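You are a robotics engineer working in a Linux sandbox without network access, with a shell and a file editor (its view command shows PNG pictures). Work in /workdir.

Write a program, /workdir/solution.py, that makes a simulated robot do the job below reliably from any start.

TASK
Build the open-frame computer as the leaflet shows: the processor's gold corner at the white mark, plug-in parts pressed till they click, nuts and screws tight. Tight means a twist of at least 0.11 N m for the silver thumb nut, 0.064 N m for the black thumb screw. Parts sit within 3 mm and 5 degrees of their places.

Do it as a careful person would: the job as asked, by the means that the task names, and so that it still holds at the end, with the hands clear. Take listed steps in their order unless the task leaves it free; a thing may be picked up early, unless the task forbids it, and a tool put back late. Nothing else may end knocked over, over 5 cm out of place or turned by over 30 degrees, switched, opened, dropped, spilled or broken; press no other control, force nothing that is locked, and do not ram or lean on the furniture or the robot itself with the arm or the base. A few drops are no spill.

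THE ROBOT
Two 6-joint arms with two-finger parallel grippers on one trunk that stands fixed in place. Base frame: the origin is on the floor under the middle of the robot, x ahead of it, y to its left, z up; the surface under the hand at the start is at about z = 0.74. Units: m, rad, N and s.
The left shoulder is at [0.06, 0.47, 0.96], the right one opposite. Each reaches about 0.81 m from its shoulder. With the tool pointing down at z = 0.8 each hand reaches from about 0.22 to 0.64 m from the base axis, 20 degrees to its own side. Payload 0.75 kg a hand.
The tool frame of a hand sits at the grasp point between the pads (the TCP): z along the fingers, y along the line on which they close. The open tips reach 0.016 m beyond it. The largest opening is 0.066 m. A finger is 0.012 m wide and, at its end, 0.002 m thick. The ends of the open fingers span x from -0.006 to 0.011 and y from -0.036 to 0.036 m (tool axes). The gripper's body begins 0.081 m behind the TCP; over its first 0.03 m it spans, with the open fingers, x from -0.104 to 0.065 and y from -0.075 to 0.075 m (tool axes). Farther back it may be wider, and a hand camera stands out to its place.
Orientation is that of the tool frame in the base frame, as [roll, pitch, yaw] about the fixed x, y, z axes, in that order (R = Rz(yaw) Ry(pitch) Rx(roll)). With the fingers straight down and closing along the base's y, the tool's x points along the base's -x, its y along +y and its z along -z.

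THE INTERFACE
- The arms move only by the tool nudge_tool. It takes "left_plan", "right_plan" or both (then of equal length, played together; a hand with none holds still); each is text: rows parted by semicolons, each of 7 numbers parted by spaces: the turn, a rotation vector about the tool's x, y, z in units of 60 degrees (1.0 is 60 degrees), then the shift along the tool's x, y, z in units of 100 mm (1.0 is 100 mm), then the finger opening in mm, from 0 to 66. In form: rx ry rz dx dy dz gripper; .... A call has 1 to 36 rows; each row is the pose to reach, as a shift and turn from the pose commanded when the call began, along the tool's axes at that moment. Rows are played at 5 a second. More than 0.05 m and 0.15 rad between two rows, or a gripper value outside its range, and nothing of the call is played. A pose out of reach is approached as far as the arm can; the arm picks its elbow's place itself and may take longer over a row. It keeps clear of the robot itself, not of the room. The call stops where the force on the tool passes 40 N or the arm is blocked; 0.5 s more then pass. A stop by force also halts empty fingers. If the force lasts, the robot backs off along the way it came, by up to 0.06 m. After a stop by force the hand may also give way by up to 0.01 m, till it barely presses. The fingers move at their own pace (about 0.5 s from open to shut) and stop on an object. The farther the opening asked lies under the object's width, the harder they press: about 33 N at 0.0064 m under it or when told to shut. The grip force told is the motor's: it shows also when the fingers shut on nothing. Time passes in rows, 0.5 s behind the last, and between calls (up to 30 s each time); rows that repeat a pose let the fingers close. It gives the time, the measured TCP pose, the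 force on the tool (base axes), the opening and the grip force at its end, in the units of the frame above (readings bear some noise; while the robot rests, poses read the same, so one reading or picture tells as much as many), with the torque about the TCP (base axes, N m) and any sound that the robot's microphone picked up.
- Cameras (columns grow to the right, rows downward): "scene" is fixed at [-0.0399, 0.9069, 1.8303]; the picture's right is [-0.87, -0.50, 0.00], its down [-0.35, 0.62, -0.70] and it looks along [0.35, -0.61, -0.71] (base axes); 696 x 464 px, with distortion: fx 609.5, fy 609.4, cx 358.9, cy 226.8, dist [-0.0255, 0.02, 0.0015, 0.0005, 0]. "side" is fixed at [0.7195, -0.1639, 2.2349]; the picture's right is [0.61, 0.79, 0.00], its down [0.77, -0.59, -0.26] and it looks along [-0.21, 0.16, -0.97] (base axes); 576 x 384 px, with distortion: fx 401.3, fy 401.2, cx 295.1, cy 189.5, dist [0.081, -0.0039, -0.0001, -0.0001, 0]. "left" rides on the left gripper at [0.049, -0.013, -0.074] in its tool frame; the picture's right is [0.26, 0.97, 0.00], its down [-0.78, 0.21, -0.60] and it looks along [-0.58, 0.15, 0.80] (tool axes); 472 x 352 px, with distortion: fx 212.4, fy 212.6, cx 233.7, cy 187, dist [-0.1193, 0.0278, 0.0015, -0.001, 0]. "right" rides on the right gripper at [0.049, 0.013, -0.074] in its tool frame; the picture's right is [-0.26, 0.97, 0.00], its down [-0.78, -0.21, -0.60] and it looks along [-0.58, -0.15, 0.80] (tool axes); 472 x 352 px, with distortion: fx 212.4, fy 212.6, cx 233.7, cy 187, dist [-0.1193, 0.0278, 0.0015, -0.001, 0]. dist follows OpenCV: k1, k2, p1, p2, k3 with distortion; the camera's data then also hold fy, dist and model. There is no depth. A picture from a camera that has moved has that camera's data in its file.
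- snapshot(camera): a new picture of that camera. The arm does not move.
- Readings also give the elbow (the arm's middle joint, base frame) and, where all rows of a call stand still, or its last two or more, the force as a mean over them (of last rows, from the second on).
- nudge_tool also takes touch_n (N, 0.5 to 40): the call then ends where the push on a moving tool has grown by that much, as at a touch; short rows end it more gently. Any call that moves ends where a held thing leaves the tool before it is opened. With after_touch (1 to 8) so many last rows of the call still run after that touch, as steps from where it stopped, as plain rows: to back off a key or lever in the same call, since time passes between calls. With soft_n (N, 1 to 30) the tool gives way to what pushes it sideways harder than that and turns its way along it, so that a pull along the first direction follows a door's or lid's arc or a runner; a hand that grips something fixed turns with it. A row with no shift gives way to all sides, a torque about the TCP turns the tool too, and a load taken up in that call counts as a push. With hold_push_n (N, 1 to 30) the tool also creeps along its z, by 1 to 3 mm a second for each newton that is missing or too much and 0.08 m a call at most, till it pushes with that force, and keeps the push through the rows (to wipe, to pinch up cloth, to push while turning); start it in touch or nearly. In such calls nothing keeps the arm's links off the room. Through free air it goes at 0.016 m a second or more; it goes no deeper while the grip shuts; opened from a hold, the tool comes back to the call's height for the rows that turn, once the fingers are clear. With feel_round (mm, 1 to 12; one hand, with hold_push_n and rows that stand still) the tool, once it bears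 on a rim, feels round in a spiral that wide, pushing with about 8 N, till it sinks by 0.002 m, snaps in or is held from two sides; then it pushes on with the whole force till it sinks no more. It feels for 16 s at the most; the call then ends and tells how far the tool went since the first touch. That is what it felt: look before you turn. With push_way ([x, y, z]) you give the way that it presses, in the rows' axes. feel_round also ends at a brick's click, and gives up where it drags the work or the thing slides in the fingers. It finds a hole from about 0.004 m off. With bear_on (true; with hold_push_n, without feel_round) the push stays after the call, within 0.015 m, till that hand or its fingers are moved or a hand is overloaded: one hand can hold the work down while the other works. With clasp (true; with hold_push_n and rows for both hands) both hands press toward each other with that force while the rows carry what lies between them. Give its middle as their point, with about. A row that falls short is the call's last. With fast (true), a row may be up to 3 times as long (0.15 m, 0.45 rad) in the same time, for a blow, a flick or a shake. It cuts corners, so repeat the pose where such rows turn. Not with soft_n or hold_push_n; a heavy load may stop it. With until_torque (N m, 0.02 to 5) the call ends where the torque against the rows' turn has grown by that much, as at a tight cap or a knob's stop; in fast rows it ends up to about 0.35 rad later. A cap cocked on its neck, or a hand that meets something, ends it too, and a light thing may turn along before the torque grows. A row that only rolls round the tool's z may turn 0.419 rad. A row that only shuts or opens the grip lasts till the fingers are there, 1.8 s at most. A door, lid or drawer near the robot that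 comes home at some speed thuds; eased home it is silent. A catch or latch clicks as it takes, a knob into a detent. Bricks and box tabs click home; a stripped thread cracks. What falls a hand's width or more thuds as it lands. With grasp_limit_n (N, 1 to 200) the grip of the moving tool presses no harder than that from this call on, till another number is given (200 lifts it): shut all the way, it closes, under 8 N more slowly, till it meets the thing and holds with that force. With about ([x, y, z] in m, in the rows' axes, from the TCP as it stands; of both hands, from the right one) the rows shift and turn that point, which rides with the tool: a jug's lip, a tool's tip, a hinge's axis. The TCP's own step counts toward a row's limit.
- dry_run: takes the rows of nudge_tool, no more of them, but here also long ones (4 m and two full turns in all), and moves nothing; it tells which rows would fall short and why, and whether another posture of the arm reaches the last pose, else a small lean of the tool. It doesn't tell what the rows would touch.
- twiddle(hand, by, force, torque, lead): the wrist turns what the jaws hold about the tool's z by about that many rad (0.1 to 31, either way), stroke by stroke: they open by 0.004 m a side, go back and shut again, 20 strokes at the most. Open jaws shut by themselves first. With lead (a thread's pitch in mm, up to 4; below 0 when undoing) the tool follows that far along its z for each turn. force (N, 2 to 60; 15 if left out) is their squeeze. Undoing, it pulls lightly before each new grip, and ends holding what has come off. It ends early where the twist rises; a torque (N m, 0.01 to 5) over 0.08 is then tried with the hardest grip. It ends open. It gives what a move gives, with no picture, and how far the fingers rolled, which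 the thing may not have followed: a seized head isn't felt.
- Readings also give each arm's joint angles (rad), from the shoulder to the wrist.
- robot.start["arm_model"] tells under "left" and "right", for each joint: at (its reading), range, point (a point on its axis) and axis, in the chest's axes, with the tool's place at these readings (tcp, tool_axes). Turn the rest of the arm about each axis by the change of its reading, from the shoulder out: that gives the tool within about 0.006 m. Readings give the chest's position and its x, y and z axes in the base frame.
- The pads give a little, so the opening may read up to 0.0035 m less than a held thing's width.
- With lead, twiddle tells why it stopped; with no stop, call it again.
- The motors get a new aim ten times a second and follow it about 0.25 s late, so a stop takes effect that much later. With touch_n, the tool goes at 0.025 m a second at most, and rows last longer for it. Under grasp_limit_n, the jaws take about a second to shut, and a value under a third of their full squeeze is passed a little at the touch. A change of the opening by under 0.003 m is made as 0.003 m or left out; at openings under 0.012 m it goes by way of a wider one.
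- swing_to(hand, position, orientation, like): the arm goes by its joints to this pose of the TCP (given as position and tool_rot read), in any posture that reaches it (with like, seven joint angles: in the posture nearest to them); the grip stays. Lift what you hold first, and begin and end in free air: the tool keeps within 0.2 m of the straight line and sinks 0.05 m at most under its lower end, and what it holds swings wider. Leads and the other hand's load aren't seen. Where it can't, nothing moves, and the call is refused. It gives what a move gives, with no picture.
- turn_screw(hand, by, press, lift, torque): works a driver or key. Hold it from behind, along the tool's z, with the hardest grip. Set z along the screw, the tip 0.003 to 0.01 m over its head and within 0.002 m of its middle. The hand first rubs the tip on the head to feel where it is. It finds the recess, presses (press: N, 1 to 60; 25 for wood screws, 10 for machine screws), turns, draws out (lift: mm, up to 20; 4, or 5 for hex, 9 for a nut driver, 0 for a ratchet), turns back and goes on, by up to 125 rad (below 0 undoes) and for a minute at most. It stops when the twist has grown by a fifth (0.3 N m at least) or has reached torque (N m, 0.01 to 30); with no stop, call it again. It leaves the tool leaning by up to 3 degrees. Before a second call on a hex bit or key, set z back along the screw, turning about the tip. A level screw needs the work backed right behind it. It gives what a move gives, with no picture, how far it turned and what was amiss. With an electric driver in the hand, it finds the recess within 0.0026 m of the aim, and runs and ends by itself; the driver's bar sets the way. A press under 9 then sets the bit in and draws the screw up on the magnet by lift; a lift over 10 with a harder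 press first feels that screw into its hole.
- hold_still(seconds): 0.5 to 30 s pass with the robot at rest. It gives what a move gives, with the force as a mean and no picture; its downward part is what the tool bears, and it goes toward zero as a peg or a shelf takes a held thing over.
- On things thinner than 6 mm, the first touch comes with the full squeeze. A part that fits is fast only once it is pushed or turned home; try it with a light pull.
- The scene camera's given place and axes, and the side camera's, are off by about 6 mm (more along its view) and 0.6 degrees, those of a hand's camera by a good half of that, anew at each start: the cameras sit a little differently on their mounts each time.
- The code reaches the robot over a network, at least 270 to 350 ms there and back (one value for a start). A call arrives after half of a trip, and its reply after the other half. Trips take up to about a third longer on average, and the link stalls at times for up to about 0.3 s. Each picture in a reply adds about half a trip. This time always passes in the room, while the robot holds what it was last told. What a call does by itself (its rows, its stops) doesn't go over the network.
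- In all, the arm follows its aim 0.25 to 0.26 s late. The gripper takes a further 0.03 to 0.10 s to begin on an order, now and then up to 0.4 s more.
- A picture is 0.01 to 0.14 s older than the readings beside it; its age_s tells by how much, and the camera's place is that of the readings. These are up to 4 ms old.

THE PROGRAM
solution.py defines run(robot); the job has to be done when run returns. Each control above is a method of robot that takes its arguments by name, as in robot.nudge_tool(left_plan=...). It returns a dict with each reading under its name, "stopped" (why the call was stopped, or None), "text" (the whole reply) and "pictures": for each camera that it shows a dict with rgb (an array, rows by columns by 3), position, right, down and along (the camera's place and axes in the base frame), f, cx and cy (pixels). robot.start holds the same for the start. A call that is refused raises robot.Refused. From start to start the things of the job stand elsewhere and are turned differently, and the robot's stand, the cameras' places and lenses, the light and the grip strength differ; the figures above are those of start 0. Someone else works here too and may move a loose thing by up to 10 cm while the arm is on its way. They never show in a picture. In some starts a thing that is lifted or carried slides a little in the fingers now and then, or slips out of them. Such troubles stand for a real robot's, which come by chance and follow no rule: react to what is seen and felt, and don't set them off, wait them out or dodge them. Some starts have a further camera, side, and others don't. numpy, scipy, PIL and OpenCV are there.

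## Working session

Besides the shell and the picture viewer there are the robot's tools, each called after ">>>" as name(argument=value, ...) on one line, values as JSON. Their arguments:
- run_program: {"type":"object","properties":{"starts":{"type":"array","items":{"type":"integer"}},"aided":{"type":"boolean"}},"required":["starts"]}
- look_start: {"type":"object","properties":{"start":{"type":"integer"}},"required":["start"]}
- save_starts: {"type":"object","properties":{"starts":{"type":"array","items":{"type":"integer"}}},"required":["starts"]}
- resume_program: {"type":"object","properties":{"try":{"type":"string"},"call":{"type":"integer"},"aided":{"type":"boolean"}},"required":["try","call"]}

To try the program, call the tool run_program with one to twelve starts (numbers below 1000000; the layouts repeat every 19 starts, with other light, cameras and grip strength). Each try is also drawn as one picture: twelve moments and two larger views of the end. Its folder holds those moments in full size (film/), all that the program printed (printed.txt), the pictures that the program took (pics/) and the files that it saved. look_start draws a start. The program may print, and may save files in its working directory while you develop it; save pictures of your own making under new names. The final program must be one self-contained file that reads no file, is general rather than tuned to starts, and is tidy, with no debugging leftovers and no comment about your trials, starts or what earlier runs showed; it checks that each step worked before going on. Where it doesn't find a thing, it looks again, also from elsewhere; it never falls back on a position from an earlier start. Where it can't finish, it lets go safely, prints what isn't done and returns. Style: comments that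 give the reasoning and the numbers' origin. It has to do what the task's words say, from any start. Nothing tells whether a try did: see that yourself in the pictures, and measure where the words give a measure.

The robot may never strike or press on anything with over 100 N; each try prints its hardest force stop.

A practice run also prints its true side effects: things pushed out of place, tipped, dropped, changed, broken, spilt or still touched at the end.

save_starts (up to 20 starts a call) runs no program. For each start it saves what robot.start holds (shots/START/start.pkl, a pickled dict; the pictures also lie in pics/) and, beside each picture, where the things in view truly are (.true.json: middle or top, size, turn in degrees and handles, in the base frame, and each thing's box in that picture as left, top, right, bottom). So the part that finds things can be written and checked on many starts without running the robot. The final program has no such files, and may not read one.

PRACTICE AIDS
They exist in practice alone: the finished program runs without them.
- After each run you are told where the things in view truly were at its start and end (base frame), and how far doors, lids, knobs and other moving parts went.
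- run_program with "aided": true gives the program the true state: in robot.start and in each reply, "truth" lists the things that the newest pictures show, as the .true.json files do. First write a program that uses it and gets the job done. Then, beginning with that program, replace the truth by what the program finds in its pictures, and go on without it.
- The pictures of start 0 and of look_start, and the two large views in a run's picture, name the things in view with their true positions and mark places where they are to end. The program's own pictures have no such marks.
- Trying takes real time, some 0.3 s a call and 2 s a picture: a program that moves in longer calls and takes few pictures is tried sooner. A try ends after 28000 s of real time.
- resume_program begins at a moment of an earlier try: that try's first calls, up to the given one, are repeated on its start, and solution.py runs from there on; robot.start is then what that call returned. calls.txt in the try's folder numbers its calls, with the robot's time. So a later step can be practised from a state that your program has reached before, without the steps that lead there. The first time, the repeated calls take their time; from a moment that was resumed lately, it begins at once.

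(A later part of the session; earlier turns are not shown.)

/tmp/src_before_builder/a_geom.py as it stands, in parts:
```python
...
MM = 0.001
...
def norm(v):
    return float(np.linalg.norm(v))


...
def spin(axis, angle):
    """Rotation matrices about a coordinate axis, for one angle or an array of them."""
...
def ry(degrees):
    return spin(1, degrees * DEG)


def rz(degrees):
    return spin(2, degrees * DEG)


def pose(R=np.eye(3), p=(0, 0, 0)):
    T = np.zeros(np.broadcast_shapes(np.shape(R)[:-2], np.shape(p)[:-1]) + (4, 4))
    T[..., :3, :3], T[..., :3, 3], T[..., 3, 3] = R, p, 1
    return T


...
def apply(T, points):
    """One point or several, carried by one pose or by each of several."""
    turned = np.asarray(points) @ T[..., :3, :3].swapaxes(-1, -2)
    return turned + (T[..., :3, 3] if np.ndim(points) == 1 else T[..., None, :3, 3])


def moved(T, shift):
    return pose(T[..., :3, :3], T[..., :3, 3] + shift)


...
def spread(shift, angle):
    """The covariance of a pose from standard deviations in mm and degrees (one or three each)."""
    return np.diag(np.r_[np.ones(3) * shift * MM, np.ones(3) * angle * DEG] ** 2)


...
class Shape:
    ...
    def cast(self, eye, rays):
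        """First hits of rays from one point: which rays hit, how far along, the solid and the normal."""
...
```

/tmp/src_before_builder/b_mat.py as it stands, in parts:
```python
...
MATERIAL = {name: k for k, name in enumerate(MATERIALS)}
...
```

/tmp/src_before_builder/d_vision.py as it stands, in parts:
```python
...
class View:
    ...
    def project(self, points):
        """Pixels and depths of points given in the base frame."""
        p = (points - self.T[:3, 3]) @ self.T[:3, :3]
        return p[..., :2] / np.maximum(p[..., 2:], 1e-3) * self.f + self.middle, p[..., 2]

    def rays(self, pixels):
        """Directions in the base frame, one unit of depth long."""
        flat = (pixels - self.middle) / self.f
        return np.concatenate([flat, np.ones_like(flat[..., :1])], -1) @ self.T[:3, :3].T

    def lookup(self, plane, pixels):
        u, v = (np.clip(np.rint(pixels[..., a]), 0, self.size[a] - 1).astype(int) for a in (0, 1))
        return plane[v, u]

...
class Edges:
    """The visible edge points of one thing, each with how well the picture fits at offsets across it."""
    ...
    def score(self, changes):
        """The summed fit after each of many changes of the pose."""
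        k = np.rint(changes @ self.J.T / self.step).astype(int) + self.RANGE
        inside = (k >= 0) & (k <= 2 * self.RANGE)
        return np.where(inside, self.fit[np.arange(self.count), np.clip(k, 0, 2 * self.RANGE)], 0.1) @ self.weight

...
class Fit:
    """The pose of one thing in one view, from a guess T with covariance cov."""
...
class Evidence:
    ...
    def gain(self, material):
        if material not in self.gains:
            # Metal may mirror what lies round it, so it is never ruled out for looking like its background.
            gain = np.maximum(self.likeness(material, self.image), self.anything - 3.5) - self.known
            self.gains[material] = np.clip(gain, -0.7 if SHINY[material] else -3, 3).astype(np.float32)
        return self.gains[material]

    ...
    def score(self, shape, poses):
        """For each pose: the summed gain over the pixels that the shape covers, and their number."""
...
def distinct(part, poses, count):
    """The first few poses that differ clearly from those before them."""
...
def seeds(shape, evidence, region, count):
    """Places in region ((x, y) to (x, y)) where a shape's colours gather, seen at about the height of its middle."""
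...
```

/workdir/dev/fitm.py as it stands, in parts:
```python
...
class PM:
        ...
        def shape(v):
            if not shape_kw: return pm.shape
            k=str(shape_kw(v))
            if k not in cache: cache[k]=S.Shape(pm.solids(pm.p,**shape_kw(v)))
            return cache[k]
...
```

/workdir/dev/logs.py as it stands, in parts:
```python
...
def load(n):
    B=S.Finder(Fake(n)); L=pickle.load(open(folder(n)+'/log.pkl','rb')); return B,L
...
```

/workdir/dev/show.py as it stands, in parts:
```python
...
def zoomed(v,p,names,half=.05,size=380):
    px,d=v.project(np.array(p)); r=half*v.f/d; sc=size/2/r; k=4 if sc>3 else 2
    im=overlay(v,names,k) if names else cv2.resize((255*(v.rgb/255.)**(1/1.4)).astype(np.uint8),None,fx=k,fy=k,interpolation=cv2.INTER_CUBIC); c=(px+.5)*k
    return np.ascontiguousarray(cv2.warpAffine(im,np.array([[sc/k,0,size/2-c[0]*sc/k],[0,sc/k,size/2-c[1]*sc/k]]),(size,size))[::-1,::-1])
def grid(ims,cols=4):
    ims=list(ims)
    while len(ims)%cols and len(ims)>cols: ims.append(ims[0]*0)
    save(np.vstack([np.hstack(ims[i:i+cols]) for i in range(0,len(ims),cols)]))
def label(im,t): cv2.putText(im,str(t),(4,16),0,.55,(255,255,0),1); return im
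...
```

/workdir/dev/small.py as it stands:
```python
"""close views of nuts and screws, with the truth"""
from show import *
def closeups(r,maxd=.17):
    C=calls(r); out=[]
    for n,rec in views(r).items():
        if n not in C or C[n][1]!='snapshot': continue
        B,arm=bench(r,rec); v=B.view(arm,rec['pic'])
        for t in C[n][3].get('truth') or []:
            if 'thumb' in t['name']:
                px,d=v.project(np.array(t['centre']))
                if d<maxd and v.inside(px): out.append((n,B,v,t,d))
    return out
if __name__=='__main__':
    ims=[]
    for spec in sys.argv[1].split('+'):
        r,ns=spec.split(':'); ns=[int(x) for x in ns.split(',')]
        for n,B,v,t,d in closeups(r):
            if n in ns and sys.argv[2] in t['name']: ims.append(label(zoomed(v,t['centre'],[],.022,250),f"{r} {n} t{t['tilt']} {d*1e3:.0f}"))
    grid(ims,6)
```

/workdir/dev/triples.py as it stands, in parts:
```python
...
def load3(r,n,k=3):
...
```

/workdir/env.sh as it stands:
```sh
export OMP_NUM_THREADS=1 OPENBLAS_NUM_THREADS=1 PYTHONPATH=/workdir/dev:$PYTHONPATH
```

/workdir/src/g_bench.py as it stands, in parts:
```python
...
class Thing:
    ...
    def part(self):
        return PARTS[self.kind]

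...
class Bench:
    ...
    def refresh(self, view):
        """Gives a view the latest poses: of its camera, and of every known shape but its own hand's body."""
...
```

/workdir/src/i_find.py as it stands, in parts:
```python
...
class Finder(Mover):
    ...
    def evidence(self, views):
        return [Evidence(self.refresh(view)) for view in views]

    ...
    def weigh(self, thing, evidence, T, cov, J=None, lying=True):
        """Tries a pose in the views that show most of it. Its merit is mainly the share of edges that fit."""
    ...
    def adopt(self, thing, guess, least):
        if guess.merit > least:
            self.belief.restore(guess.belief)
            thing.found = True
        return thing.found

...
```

View /tmp/a.png

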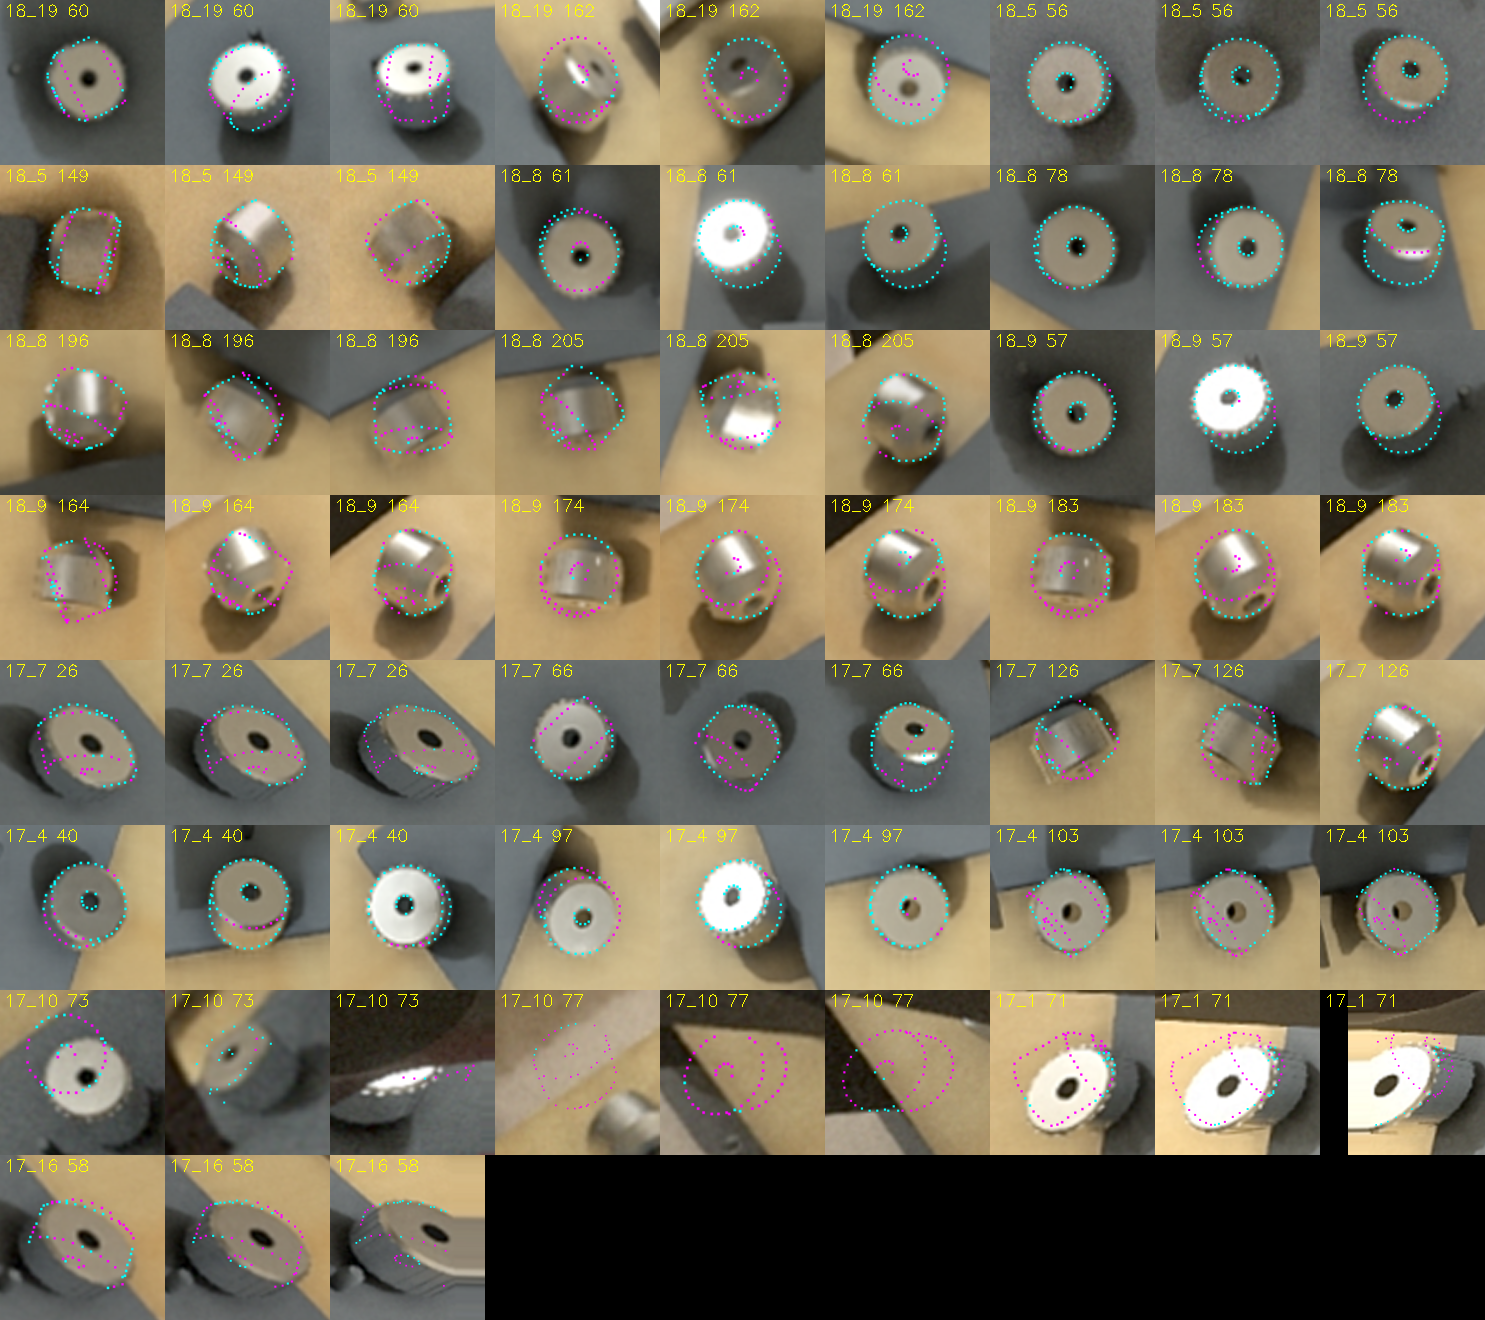

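```bash
cd /workdir; . ./env.sh; cd dev; cat > t9.py <<'E'
from triples import *
from scipy.ndimage import maximum_filter
kind=sys.argv[1]; ims=[]; MM=S.MM
k=np.arange(150)+.5; AX=S.spin(2,k*2.39996)@S.spin(1,np.arccos(1-k/75))
g=np.stack(np.meshgrid(*[np.arange(-5,5.1,1)]*2,np.arange(-4,4.1,1),indexing='ij'),-1)*MM; CH=np.c_[g.reshape(-1,3),0*g.reshape(-1,3)]
body={'nut':7.5,'screw':17}[kind]*MM*S.Z
def orient(B,th,vs,c,base=.25,flat=0):
    out=[]
    for R in AX:
        T=S.pose(R,c-R@body); tot=0; W=0
        for v in vs:
            v.scene[th.name]=(th.part.shape,T); e=S.Edges(v,th.name,T,.7)
            if e.count<8: continue
            e.weight=np.maximum(e.weight,flat)
            tot=tot+maximum_filter(e.score(CH).reshape(g.shape[:3]),3)*.7+.3*e.score(CH).reshape(g.shape[:3]); W+=e.weight.sum()
        if W: out.append((tot.max()-base*W,tot.max()/W,S.moved(T,CH[tot.argmax(),:3])))
    return sorted(out,key=lambda o:-o[0])
for r,n,c,tilt in pickle.load(open(f'tri_{kind}.pkl','rb'))[int(sys.argv[2]):int(sys.argv[3])]:
    B,vs=load3(r,n); th=B.things[kind+' 2']; th.found=False; t=time.time()
    ev=B.evidence(vs); t1=time.time(); sd=S.seeds(th.part.shape,ev,(c[:2]-.02,c[:2]+.02),1)
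    O=orient(B,th,vs,np.r_[sd[0],.751],flat=float(sys.argv[4])); t2=time.time()
    P=np.array([o[2] for o in O]); ks=S.distinct(th.part,P,5)
    G=[B.weigh(th,ev,P[k],S.spread(1.5,7)) for k in ks]
    gb=max(G,key=lambda g:g.merit); B.adopt(th,gb,-9); m=S.apply(gb.T,th.part.shape.centre)
    print(r,n,'tilt',tilt,'seed',((sd[0]-c[:2])*1e3).round(),'d',((m-c)*1e3).round(),' | '.join('%.0f %.2f t%d a%d %.2f'%(O[k][0],O[k][1],np.degrees(np.arccos(x.T[2,2])),np.degrees(np.arctan2(x.T[1,2],x.T[0,2])),x.merit) for k,x in list(zip(ks,G))[:4]),'t %.1f %.1f'%(t2-t1,time.time()-t2))
    ims+=[label(zoomed(B.refresh(v),m,[th.name],.02,165),f'{r} {n}') for v in vs]
grid(ims,9)
E
python3 t9.py nut 0 18 0.5
```

```text
18_19 60 tilt 0.0 seed [-2.  0.] d [-2. -1.  1.] 35 0.54 t2 a80 0.62 | 25 0.42 t174 a14 0.48 | 18 0.39 t14 a175 0.51 | 14 0.36 t61 a-21 0.36 t 5.7 1.0
18_19 162 tilt 47.0 seed [-2.  2.] d [-2. -0. -3.] 28 0.40 t130 a-80 0.49 | 22 0.38 t48 a96 0.57 | 22 0.38 t6 a56 0.58 | 21 0.38 t44 a-144 0.44 t 5.7 0.7
18_5 56 tilt 0.0 seed [ 0. -4.] d [-1. -1. -1.] 27 0.42 t171 a-90 0.52 | 26 0.46 t4 a83 0.68 | 16 0.40 t24 a89 0.54 | 15 0.38 t52 a95 0.41 t 6.6 0.9
18_5 149 tilt 90.0 seed [0. 2.] d [-0. -0. -0.] 13 0.31 t153 a151 0.31 | 13 0.33 t95 a97 0.38 | 13 0.33 t34 a-163 0.32 | 11 0.32 t85 a-76 0.29 t 6.7 0.9
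18_8 61 tilt 0.0 seed [-2. -2.] d [-1. -1.  1.] 32 0.54 t2 a55 0.68 | 23 0.39 t175 a-99 0.50 | 20 0.42 t18 a34 0.49 | 16 0.35 t174 a138 0.47 t 6.5 0.9
18_8 78 tilt 0.0 seed [-2. -4.] d [-1. -1. -0.] 31 0.45 t172 a-104 0.60 | 29 0.51 t5 a62 0.75 | 17 0.39 t64 a83 0.43 | 16 0.36 t173 a-42 0.56 t 6.6 0.9
18_8 196 tilt 90.0 seed [0. 0.] d [2. 0. 0.] 20 0.38 t92 a-178 0.39 | 17 0.36 t37 a142 0.37 | 16 0.32 t156 a-162 0.33 | 15 0.34 t35 a-170 0.35 t 6.3 0.8
18_8 205 tilt 90.0 seed [-2.  0.] d [-0. -0.  0.] 17 0.36 t80 a5 0.34 | 16 0.35 t95 a-178 0.40 | 16 0.32 t167 a-108 0.30 | 14 0.33 t81 a-49 0.33 t 6.3 0.8
18_9 57 tilt 0.0 seed [-2. -2.] d [-0.  0.  0.] 33 0.51 t3 a66 0.74 | 22 0.39 t174 a-96 0.56 | 15 0.34 t170 a139 0.53 | 14 0.36 t13 a176 0.61 t 5.0 0.5
18_9 164 tilt 90.0 seed [-4.  2.] d [-4.  0. -0.] 11 0.32 t81 a5 0.33 | 7 0.29 t140 a81 0.28 | 6 0.29 t24 a173 0.33 | 6 0.29 t64 a85 0.29 t 3.5 0.5
18_9 174 tilt 90.0 seed [-4.  2.] d [-3.  1. -2.] 15 0.35 t81 a6 0.34 | 10 0.30 t148 a-179 0.25 | 9 0.29 t146 a101 0.28 | 9 0.29 t172 a-122 0.29 t 3.6 0.5
18_9 183 tilt 90.0 seed [-2.  2.] d [-1.  1. -0.] 13 0.31 t161 a-160 0.31 | 13 0.33 t83 a5 0.33 | 12 0.32 t95 a-176 0.37 | 11 0.30 t154 a159 0.29 t 4.8 0.5
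17_7 26 tilt 0 seed [-10.  -2.] d [-11.  -3.  -5.] 23 0.39 t172 a-78 0.41 | 21 0.45 t96 a15 0.38 | 20 0.44 t25 a4 0.50 | 19 0.40 t101 a31 0.35 t 6.3 0.9
17_7 66 tilt 0 seed [-2. -4.] d [-2.  1. -0.] 14 0.34 t170 a-24 0.44 | 13 0.36 t3 a125 0.64 | 10 0.31 t162 a-82 0.41 | 9 0.34 t92 a132 0.31 t 4.9 0.6
17_7 126 tilt 90 seed [-2.  2.] d [-2.  1.  1.] 9 0.31 t95 a-177 0.37 | 6 0.28 t164 a130 0.32 | 5 0.28 t44 a-147 0.32 | 4 0.28 t120 a-93 0.27 t 4.0 0.5
17_4 40 tilt 0 seed [-2. -2.] d [-0.  0. -1.] 25 0.43 t2 a65 0.60 | 24 0.42 t16 a39 0.48 | 23 0.38 t176 a-128 0.46 | 15 0.33 t170 a128 0.45 t 5.4 0.6
17_4 97 tilt 14 seed [-2.  0.] d [-2. -1. -0.] 38 0.43 t161 a-4 0.49 | 30 0.43 t12 a-173 0.60 | 26 0.42 t61 a-52 0.46 | 21 0.38 t66 a-31 0.42 t 5.6 0.8
17_4 103 tilt 14 seed [-2.  0.] d [-1. -2. -2.] 51 0.49 t161 a-16 0.55 | 32 0.47 t16 a124 0.64 | 28 0.37 t166 a111 0.45 | 28 0.42 t14 a-151 0.57 t 4.4 0.5
```

View /tmp/a.png

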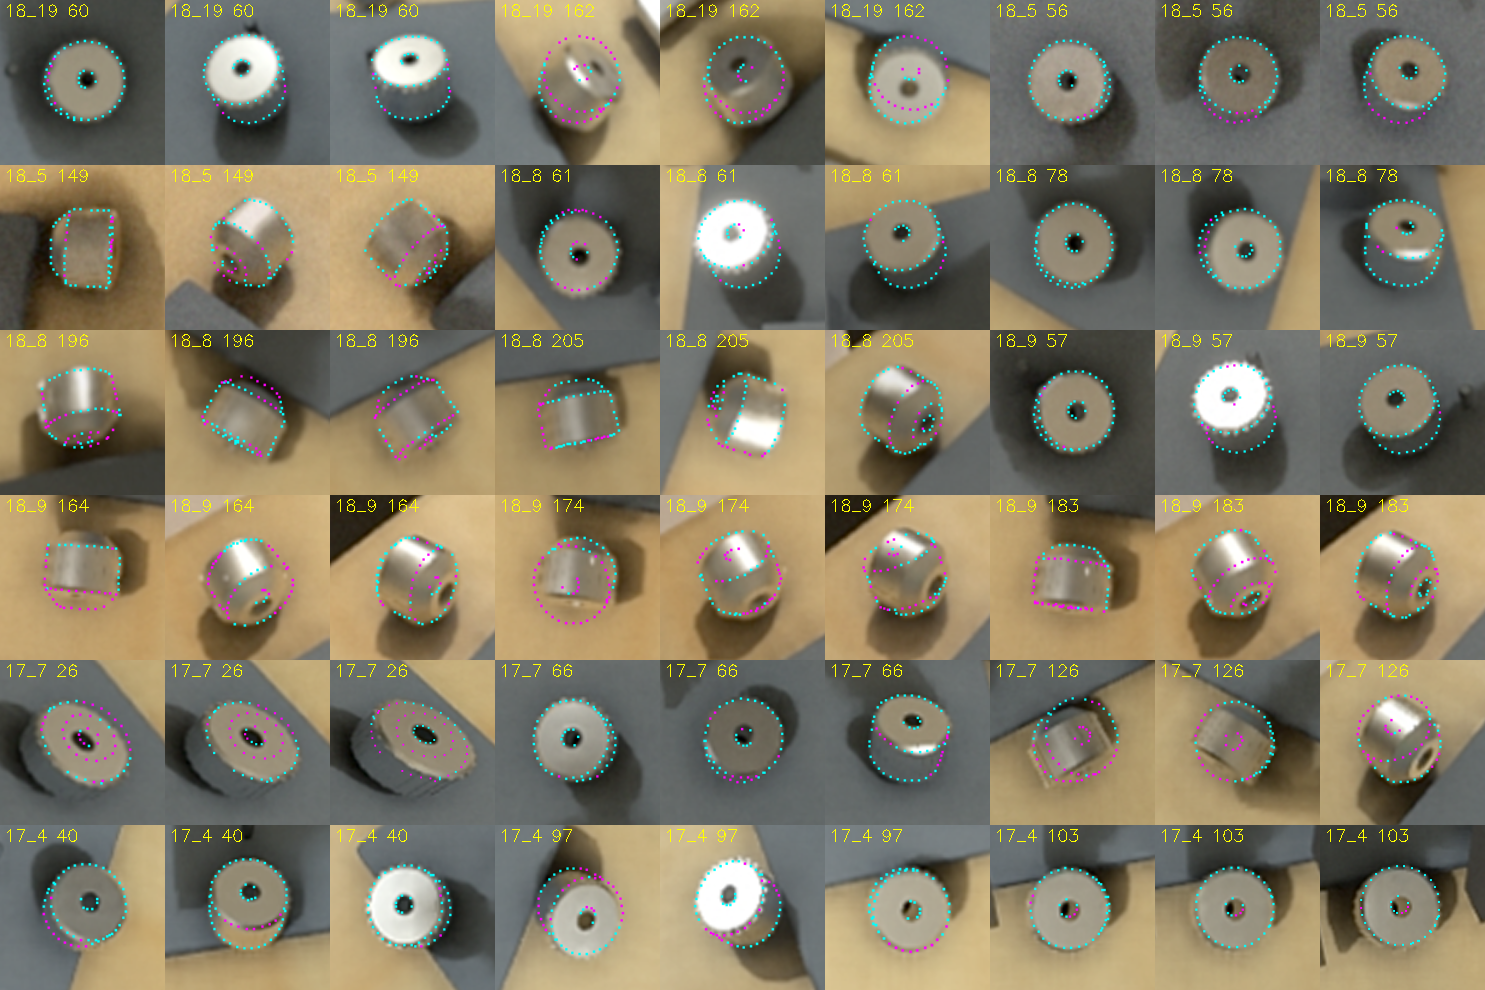

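```bash
cd /workdir; . ./env.sh; cd dev; cat > t9.py <<'E'
from triples import *
kind=sys.argv[1]; ims=[]; MM=S.MM
AX=[(t,a) for t,n in ((0,1),(180,1),(14,6),(47,18),(90,30)) for a in np.arange(n)*360/n]
g=np.stack(np.meshgrid(*[np.arange(-5,5.1,.4)]*2,indexing='ij'),-1).reshape(-1,2)*MM
body={'nut':7.5,'screw':17}[kind]*MM*S.Z
def orient(B,th,vs,c,base=.25,flat=0,step=.5):
    out=[]
    for t,a in AX:
        R=S.rz(a)@S.ry(t); T=S.pose(R,c-R@body); q=[]; Ts=[]
        for v in vs:
            v.scene[th.name]=(th.part.shape,T); e=S.Edges(v,th.name,T,step)
            if e.count<8: continue
            e.weight=np.maximum(e.weight,flat); CH=np.c_[g@v.T[:3,:2].T,np.zeros((len(g),3))]
            s=e.score(CH); q.append((s.max(),e.weight.sum())); Ts.append(S.moved(T,CH[s.argmax(),:3]))
        q=np.array(q); out.append((q[:,0].sum()/q[:,1].sum(),t,a,Ts,q))
    return sorted(out,key=lambda o:-o[0])
for r,n,c,tilt in [x for x in pickle.load(open(f'tri_{kind}.pkl','rb'))[:18] if x[3]>20]:
    B,vs=load3(r,n); th=B.things[kind+' 2']; th.found=False; t=time.time()
    ev=B.evidence(vs); t1=time.time(); sd=S.seeds(th.part.shape,ev,(c[:2]-.02,c[:2]+.02),1)
    for flat in (0,.5,1):
        O=orient(B,th,vs,np.r_[sd[0],.751],flat=flat); t2=time.time()
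        ks=S.distinct(th.part,np.array([o[3][0] for o in O]),4)
        print(r,n,tilt,flat,' | '.join('%.2f t%d a%d'%O[k][:3] for k in ks), (O[0][4][:,0]/O[0][4][:,1]).round(2))
    for v,T in zip(vs,O[0][3]):
        v.scene[th.name]=(th.part.shape,T); ims+=[label(zoomed(v,S.apply(T,th.part.shape.centre),[th.name],.02,165),f'{r} {n}')]
grid(ims,9)
E
python3 t9.py nut
```

```text
18_19 162 47.0 0 0.55 t47 a100 | 0.48 t14 a240 | 0.48 t14 a60 | 0.46 t47 a200 [0.51 0.6  0.54]
18_19 162 47.0 0.5 0.52 t47 a100 | 0.46 t14 a240 | 0.46 t14 a60 | 0.44 t47 a200 [0.46 0.56 0.53]
18_19 162 47.0 1 0.49 t47 a100 | 0.44 t14 a240 | 0.43 t14 a60 | 0.41 t47 a200 [0.44 0.54 0.49]
18_5 149 90.0 0 0.43 t90 a96 | 0.40 t47 a100 | 0.39 t90 a276 | 0.37 t47 a60 [0.46 0.42 0.41]
18_5 149 90.0 0.5 0.42 t90 a96 | 0.37 t47 a100 | 0.37 t90 a276 | 0.35 t0 a0 [0.43 0.43 0.4 ]
18_5 149 90.0 1 0.42 t90 a96 | 0.35 t47 a100 | 0.35 t90 a276 | 0.34 t47 a300 [0.42 0.44 0.4 ]
18_8 196 90.0 0 0.46 t90 a180 | 0.42 t47 a140 | 0.41 t47 a180 | 0.41 t14 a180 [0.52 0.51 0.35]
18_8 196 90.0 0.5 0.45 t90 a180 | 0.40 t47 a160 | 0.39 t14 a180 | 0.37 t14 a0 [0.48 0.52 0.35]
18_8 196 90.0 1 0.46 t90 a180 | 0.39 t47 a140 | 0.38 t14 a180 | 0.37 t47 a180 [0.46 0.53 0.38]
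18_8 205 90.0 0 0.45 t90 a0 | 0.44 t90 a180 | 0.41 t90 a24 | 0.41 t90 a204 [0.41 0.38 0.55]
18_8 205 90.0 0.5 0.43 t90 a180 | 0.42 t90 a0 | 0.39 t14 a300 | 0.39 t47 a240 [0.34 0.48 0.46]
18_8 205 90.0 1 0.43 t90 a180 | 0.40 t90 a0 | 0.37 t47 a240 | 0.37 t14 a300 [0.37 0.49 0.44]
18_9 164 90.0 0 0.36 t90 a96 | 0.36 t47 a220 | 0.35 t90 a0 | 0.35 t90 a288 [0.35 0.37 0.35]
18_9 164 90.0 0.5 0.34 t90 a0 | 0.33 t47 a260 | 0.33 t90 a288 | 0.32 t14 a180 [0.26 0.35 0.41]
18_9 164 90.0 1 0.35 t90 a0 | 0.35 t90 a276 | 0.34 t47 a260 | 0.32 t90 a324 [0.24 0.37 0.42]
18_9 174 90.0 0 0.40 t90 a96 | 0.37 t90 a0 | 0.37 t180 a0 | 0.37 t90 a12 [0.41 0.44 0.36]
18_9 174 90.0 0.5 0.37 t90 a276 | 0.37 t90 a0 | 0.36 t90 a96 | 0.35 t90 a12 [0.4  0.38 0.32]
18_9 174 90.0 1 0.37 t90 a276 | 0.37 t90 a0 | 0.34 t90 a180 | 0.34 t14 a180 [0.39 0.39 0.34]
18_9 183 90.0 0 0.39 t47 a180 | 0.39 t90 a276 | 0.38 t90 a96 | 0.38 t90 a0 [0.44 0.35 0.37]
18_9 183 90.0 0.5 0.38 t90 a276 | 0.37 t90 a0 | 0.36 t14 a180 | 0.36 t47 a100 [0.4  0.39 0.35]
18_9 183 90.0 1 0.39 t90 a276 | 0.37 t90 a0 | 0.36 t47 a100 | 0.35 t14 a180 [0.42 0.38 0.36]
17_7 126 90 0 0.38 t90 a180 | 0.35 t90 a312 | 0.35 t47 a220 | 0.35 t90 a348 [0.29 0.39 0.47]
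17_7 126 90 0.5 0.36 t90 a180 | 0.33 t47 a220 | 0.32 t47 a300 | 0.32 t47 a120 [0.27 0.35 0.45]
17_7 126 90 1 0.36 t90 a180 | 0.32 t47 a220 | 0.32 t90 a276 | 0.32 t47 a300 [0.29 0.35 0.45]
```

```bash
cd /workdir; . ./env.sh; cd dev; cat > t9.py <<'E'
from triples import *
rows=[[],[],[]]
for r,n,ks in (('18_9',164,(0,1,2)),('18_8',196,(0,1,2)),('18_5',149,(0,1)),('17_7',126,(0,1))):
    c=[x[2] for x in pickle.load(open('tri_nut.pkl','rb')) if x[:2]==(r,n)][0]
    B,vs=load3(r,n)
    for k in ks:
        v=vs[k]; rows[0].append(label(zoomed(v,c,[],.02,150),r)); rgb=v.rgb
        px,_=v.project(c); x,y=px.astype(int); med=np.median(v.image[y-30:y+30,x-30:x+30].reshape(-1,3),0)
        lin=np.log(rgb+1.); ch=lin[...,0]-lin[...,2]
        v.rgb=np.repeat(np.clip((ch+.2)*200,0,255)[...,None],3,2).astype(np.uint8); rows[1].append(zoomed(v,c,[],.02,150))
        L=v.image[...,0]; gx,gy=cv2.Scharr(L,-1,1,0)/32,cv2.Scharr(L,-1,0,1)/32
        v.rgb=np.repeat(np.clip(np.hypot(gx,gy)*1500,0,255)[...,None],3,2).astype(np.uint8); rows[2].append(zoomed(v,c,[],.02,150))
grid(rows[0]+rows[1]+rows[2],10)
E
python3 t9.py
```

```text
(no output)
```

View /tmp/a.png

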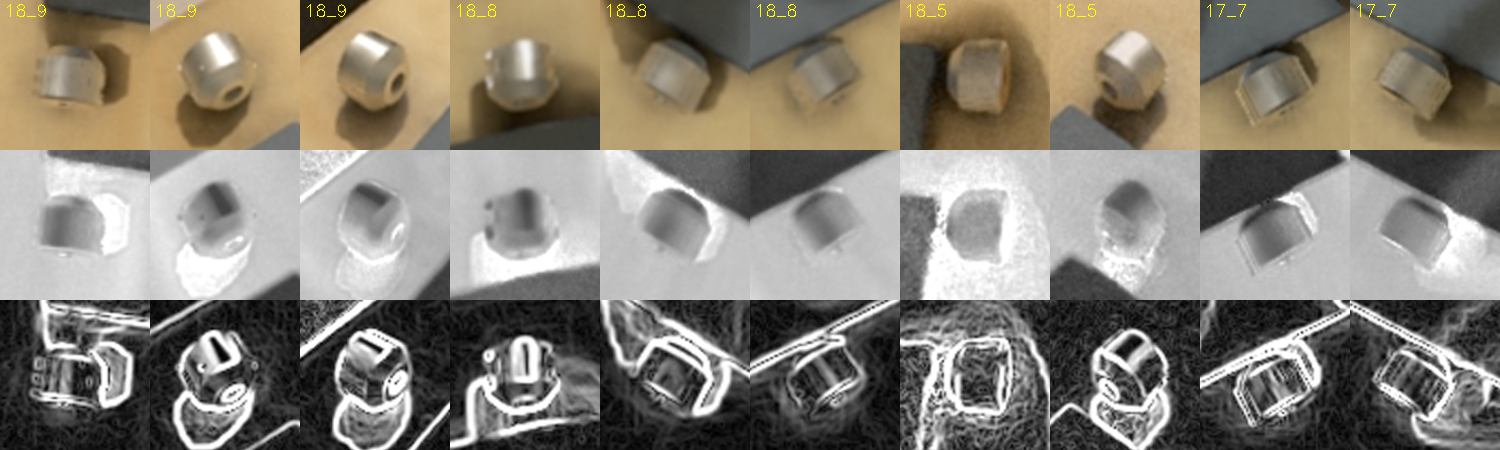

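```bash
cd /workdir; . ./env.sh; cd dev; cat > t9.py <<'E'
from triples import *
# learn: colour against reflected elevation, for views fitted from the known pose
known={'18_9':184,'18_8':181,'18_5':96,'17_7':181}
rows=[]; ims=[]
for r,n,c,tilt in [x for x in pickle.load(open('tri_nut.pkl','rb'))[:18] if x[3]>80]:
    B,vs=load3(r,n); th=B.things['nut 2']; th.found=False
    for v in vs:
        R=S.rz(known[r])@S.ry(90); T=S.pose(R,c-R@th.part.shape.centre); B.refresh(v); v.scene['it']=(th.part.shape,T)
        f=max((S.Fit(v,'it',S.moved(T,np.r_[d,0]*1e-3),S.spread(np.array([2,2,.7]),2)) for d in np.array([(0,0),(2,0),(-2,0),(0,2),(0,-2)])),key=lambda f:f.quality)
        v.scene['it']=(th.part.shape,f.T); px,_=v.project(S.apply(f.T,th.part.shape.centre))
        P=np.stack(np.meshgrid(np.arange(-24,25),np.arange(-24,25)),-1)+px.round()
        depth,thing,mat,nor=v.cast(P,v.scene); own=thing==list(v.scene).index('it'); ray=v.rays(P); ray/=np.linalg.norm(ray,axis=-1,keepdims=True)
        refl=ray-2*(ray*nor).sum(-1,keepdims=True)*nor; col=v.lookup(v.image,P); wood=np.median(col[~own&(mat==S.MATERIAL['wood'])],0)
        inner=cv2.erode(own.astype(np.uint8),np.ones((3,3)))>0; met=inner&(mat==S.MATERIAL['metal'])
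        z=refl[...,2]; line=[]
        for a,b in zip([-1,-.6,-.3,0,.3,.6],[-.6,-.3,0,.3,.6,1.1]):
            k=met&(z>a)&(z<=b); line.append('%5.2f %5.2f'%tuple((np.median(col[k],0)-wood)[[0,2]]) if k.sum()>5 else ' '*11)
        h=inner&(mat==S.MATERIAL['black'])
        print(r,n,'%.2f'%f.quality,'%.2f %.2f'%(wood[0],wood[2]),' | '.join(line),'hole',h.sum(),(np.median(col[h],0)-wood).round(2) if h.any() else '')
        ims.append(label(zoomed(v,S.apply(f.T,th.part.shape.centre),['it'],.02,165),f'{r} {n}'))
grid(ims,9)
E
python3 t9.py
```

```text
18_5 149 0.48 4.12 0.79  0.43 -0.27 |  0.41 -0.24 |  0.14 -0.43 |  0.55 -0.38 |  0.17 -0.30 |  0.41 -0.41 hole 7 [ 0.44 -0.08 -0.3 ]
18_5 149 0.49 4.93 0.56 -0.56  0.04 | -0.52 -0.04 | -0.32 -0.06 | -0.43 -0.24 | -0.33 -0.21 |  0.50 -0.46 hole 19 [-0.97 -0.02 -0.08]
18_5 149 0.47 4.90 0.63 -0.33  0.03 | -0.38 -0.01 | -0.20 -0.20 | -0.35 -0.15 |             | -0.23 -0.31 hole 4 [-0.74 -0.01 -0.05]
18_8 196 0.51 4.56 0.62 -0.29 -0.05 | -0.24 -0.14 | -0.08 -0.25 | -0.09 -0.29 | -0.07 -0.30 |  0.55 -0.47 hole 11 [-0.44 -0.03 -0.11]
18_8 196 0.50 4.61 0.63 -0.03 -0.15 | -0.56 -0.44 | -0.06 -0.19 |  0.07 -0.33 |  0.00 -0.22 |  0.13 -0.38 hole 7 [-0.11 -0.05 -0.15]
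18_8 196 0.35 4.74 0.62 -0.14 -0.04 | -0.05 -0.12 | -0.45 -0.48 | -0.22 -0.22 | -0.03 -0.35 | -0.23 -0.34 hole 9 [-0.37  0.   -0.07]
18_8 205 0.42 4.60 0.61 -0.04 -0.27 |  0.02 -0.33 | -1.05 -0.31 |  0.28 -0.45 | -0.14 -0.18 | -0.17 -0.33 hole 3 [-0.14 -0.1  -0.33]
18_8 205 0.51 4.93 0.57 -0.33 -0.13 | -0.31 -0.28 |  0.03 -0.32 | -0.28 -0.31 |  0.66 -0.56 |  0.15 -0.35 hole 4 [-0.74 -0.01 -0.05]
18_8 205 0.50 4.82 0.57 -0.49 -0.05 | -0.49 -0.15 | -0.42 -0.05 | -0.27 -0.26 | -0.48 -0.22 |  0.34 -0.42 hole 22 [-1.04 -0.01 -0.08]
18_9 164 0.33 4.75 0.71 -0.10 -0.13 | -0.12 -0.19 | -0.06 -0.28 | -0.10 -0.24 |             | -0.03 -0.44 hole 3 [ 0.05 -0.03 -0.2 ]
18_9 164 0.43 4.84 0.68 -0.21 -0.02 | -0.19 -0.06 | -0.17 -0.22 |             | -0.06 -0.35 |  0.11 -0.42 hole 20 [-0.75 -0.04 -0.06]
18_9 164 0.50 4.95 0.57 -0.33  0.12 | -0.38 -0.02 | -0.33  0.03 | -0.27 -0.25 | -0.31 -0.21 |  0.24 -0.38 hole 19 [-0.9   0.01  0.01]
18_9 174 0.34 4.77 0.71 -0.11 -0.12 | -0.15 -0.18 | -0.05 -0.35 | -0.13 -0.25 |             | -0.10 -0.44 hole 5 [-0.05 -0.06 -0.15]
18_9 174 0.45 4.79 0.68 -0.19 -0.01 | -0.23 -0.03 | -0.23 -0.21 | -0.13 -0.21 | -0.10 -0.36 | -0.02 -0.39 hole 19 [-0.62 -0.07 -0.11]
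18_9 174 0.50 4.88 0.57 -0.35  0.12 | -0.26  0.03 | -0.36 -0.01 | -0.23 -0.26 | -0.39 -0.20 |  0.25 -0.39 hole 20 [-0.93  0.01  0.06]
18_9 183 0.37 4.70 0.71 -0.06 -0.12 | -0.20 -0.35 | -0.01 -0.32 | -0.12 -0.26 |             | -0.13 -0.43 hole 5 [ 0.02 -0.03 -0.13]
18_9 183 0.43 4.79 0.69 -0.20 -0.02 | -0.23 -0.11 | -0.20 -0.23 | -0.14 -0.25 | -0.10 -0.38 | -0.02 -0.41 hole 19 [-0.66 -0.06 -0.13]
18_9 183 0.51 4.90 0.58 -0.32  0.11 | -0.20  0.00 | -0.40  0.00 | -0.24 -0.25 | -0.36 -0.21 |  0.37 -0.41 hole 19 [-0.97  0.01  0.08]
17_7 126 0.33 4.65 0.60 -0.22 -0.30 | -0.10 -0.39 | -1.30 -0.57 |  0.17 -0.45 | -0.60 -0.10 | -0.26 -0.34 hole 7 [-0.49 -0.09 -0.24]
17_7 126 0.42 4.65 0.57 -0.20 -0.09 | -0.27 -0.20 | -0.49 -0.49 | -0.13 -0.12 |  0.13 -0.30 | -0.07 -0.24 hole 3 [-0.57  0.    0.08]
17_7 126 0.52 4.81 0.53 -0.26  0.00 | -0.31 -0.04 |             | -0.27 -0.34 | -0.36 -0.25 |  0.26 -0.34 hole 16 [-0.98  0.04  0.2 ]
```

```bash
cd /workdir; . ./env.sh; cd dev; cat > t9.py <<'E'
from triples import *
kind=sys.argv[1]; ims=[]; MM=S.MM
AX=[(t,a) for t,n in {'nut':((0,1),(180,1),(14,6),(47,18),(90,30)),'screw':((0,1),(180,1),(90,30))}[kind] for a in np.arange(n)*360/n]
g=np.stack(np.meshgrid(*[np.arange(-8,8.1,.6)]*2,indexing='ij'),-1).reshape(-1,2)
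body={'nut':7.5,'screw':17}[kind]*MM*S.Z
def templ(v,e,sh,T,name):
    px,_=v.project(S.apply(T,sh.centre)); c=px.round().astype(int)
    P=np.stack(np.meshgrid(np.arange(-24,25),np.arange(-24,25)),-1)+c
    depth,thing,mat,nor=v.cast(P.astype(float),{name:(sh,T)}); ray=v.rays(P); ray/=np.linalg.norm(ray,axis=-1,keepdims=True)
    z=(ray-2*(ray*nor).sum(-1,keepdims=True)*nor)[...,2]
    up=np.float32((mat==S.MATERIAL['metal'])*(1+z)/2); dark=np.float32(mat==S.MATERIAL['black'])
    Q=np.stack(np.meshgrid(np.arange(-36,37),np.arange(-36,37)),-1)+c
    G=v.lookup(e.gain(S.MATERIAL['metal']),Q); L=v.lookup(v.image[...,0],Q)
    if kind=='nut':
        D=cv2.morphologyEx(L,cv2.MORPH_BLACKHAT,cv2.getStructuringElement(cv2.MORPH_ELLIPSE,(11,11)))
        return cv2.matchTemplate(G,up,cv2.TM_CCORR)/600, cv2.matchTemplate(np.minimum(D,.7)-.2,dark,cv2.TM_CCORR)/20
    return cv2.matchTemplate(G,np.float32(mat==S.MATERIAL['metal']),cv2.TM_CCORR)/200, cv2.matchTemplate(v.lookup(e.gain(S.MATERIAL['black']),Q),dark,cv2.TM_CCORR)/1000
def orient(B,th,ev,c,step=.6):
    out=[]
    for t,a in AX:
        R=S.rz(a)@S.ry(t); T=S.pose(R,c-R@body); q=[]; Ts=[]
        for E in ev:
            v=E.view; v.scene[th.name]=(th.part.shape,T); e=S.Edges(v,th.name,T,step)
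            if e.count<8: continue
            d=v.project(c)[1]; e.weight=np.maximum(e.weight,.7); CH=np.c_[g*d/v.f@v.T[:3,:2].T,np.zeros((len(g),3))]
            A,H=[S.map_coordinates(m,(g[:,::-1]+12).T,order=1) for m in templ(v,E,th.part.shape,T,th.name)]
            q.append(np.array([e.score(CH)/e.weight.sum(),A,H])); Ts.append(CH[:,:3])
        out.append((t,a,T,np.array(q),np.array(Ts)))
    return out
D=[]
for r,n,c,tilt in pickle.load(open(f'tri_{kind}.pkl','rb'))[:int(sys.argv[2])]:
    B,vs=load3(r,n); th=B.things[kind+' 2']; th.found=False
    ev=B.evidence(vs); c=np.r_[c[:2]+[-.001,0],c[2]+.001]
    if kind=='screw': c=np.r_[S.seeds(th.part.shape,ev,(c[:2]-.012,c[:2]+.012),1)[0],c[2] if tilt>45 else c[2]+.005]
    D.append((r,n,tilt,orient(B,th,ev,c)))
pickle.dump(D,open(f'/tmp/or_{kind}.pkl','wb'))
E
(python3 t9.py nut 18 & python3 t9.py screw 23; wait); cat > t8.py <<'E'
import pickle,numpy as np,sys
known={'18_9':184,'18_8':181,'18_5':96,'17_7':181,'18_19':100}
D=pickle.load(open('/tmp/or_nut.pkl','rb'))
ax=lambda t,a: np.array([np.sin(np.radians(t))*np.cos(np.radians(a)),np.sin(np.radians(t))*np.sin(np.radians(a)),np.cos(np.radians(t))])
for w in ((1,0,0),(0,1,0),(1,0,.2),(1,0,.4),(1,.2,.2),(1,.4,.2),(1,.4,.4),(1,.8,.4),(1,1.5,.4)):
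    M=[]
    for r,n,tilt,O in D:
        tr=ax(tilt if tilt>20 else 0,known.get(r,0)); s=np.array([np.einsum('vkg,k->vg',q,w).max(1).mean() for t,a,T,q,_ in O]); d=np.array([ax(t,a)@tr for t,a,*_ in O])
        M.append((s[d>.95].max()-s[(d<.85)&(d>-.85)].max(),s[d>.95].max()-s[d<-.6].max()))
    print(w); print('  axis',' '.join('%3.0f'%(100*m[0]) for m in M)); print('  flip',' '.join('%3.0f'%(100*m[1]) for m in M))
print('  tilt',' '.join('%3.0f'%x[2] for x in D))
E
python3 t8.py
```

```text
(1, 0, 0)
  axis  20   3  11   6  20  17   3   6  22   2   1   2  12  12   5  14  13   4
  flip   9  14  10   9  12  13   8   5  15   2   2   0  14   8   7  12  12   5
(0, 1, 0)
  axis  62 -113 139  -2  91 121 -24 -29  96  -1  -2  -1 112  82 -26  75 120 182
  flip  56 -21 131  -2  93 116   4   5  94   1   0   2 150  79   7  73 109 166
(1, 0, 0.2)
  axis  38  19  32  10  39  37   5   9  41   8   6   8  33  26   4  31  27  18
  flip  19  23  14  11  19  17   5   9  23   8   6   6  25  15   4  17  17  17
(1, 0, 0.4)
  axis  44  27  39   7  46  45   1   1  47   9   8   9  39  31  -1  36  33  21
  flip  28  30  17   7  24  18   1   1  27  10  10  10  24  17  -1  20  20  27
(1, 0.2, 0.2)
  axis  54   0  68  15  62  66  11  11  63  11   9  11  55  46  11  51  53  61
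  flip  31  24  41  14  36  40  14  14  42  13   9  11  46  30  13  32  32  52
(1, 0.4, 0.2)
  axis  67 -20  98  15  80  89   7   7  85  12  10  11  68  65   5  71  71 102
  flip  42  21  67  17  53  63  17  15  61  14  10  11  70  45  14  48  47  87
(1, 0.4, 0.4)
  axis  83 -10 113  16  91 102  13  16  95  18  15  16  87  69  14  76  84 105
  flip  51  31  71  19  57  67  16  19  64  20  15  16  86  52  17  52  49  95
(1, 0.8, 0.4)
  axis 112 -52 175  16 131 153   4   5 139  19  16  16 131 107   2 116 134 187
  flip  74  26 124  19  92 113  19  20 102  21  16  16 157  82  19  83  91 160
(1, 1.5, 0.4)
  axis 156 -129 273  15 191 233 -14 -17 216  18  17  17 209 171 -19 178 216 329
  flip 114  14 216  18 152 190  23  23 166  21  17  17 262 135  22 136 165 275
  tilt   0  47   0  90   0   0  90  90   0  90  90  90   0   0  90   0  14  14
```

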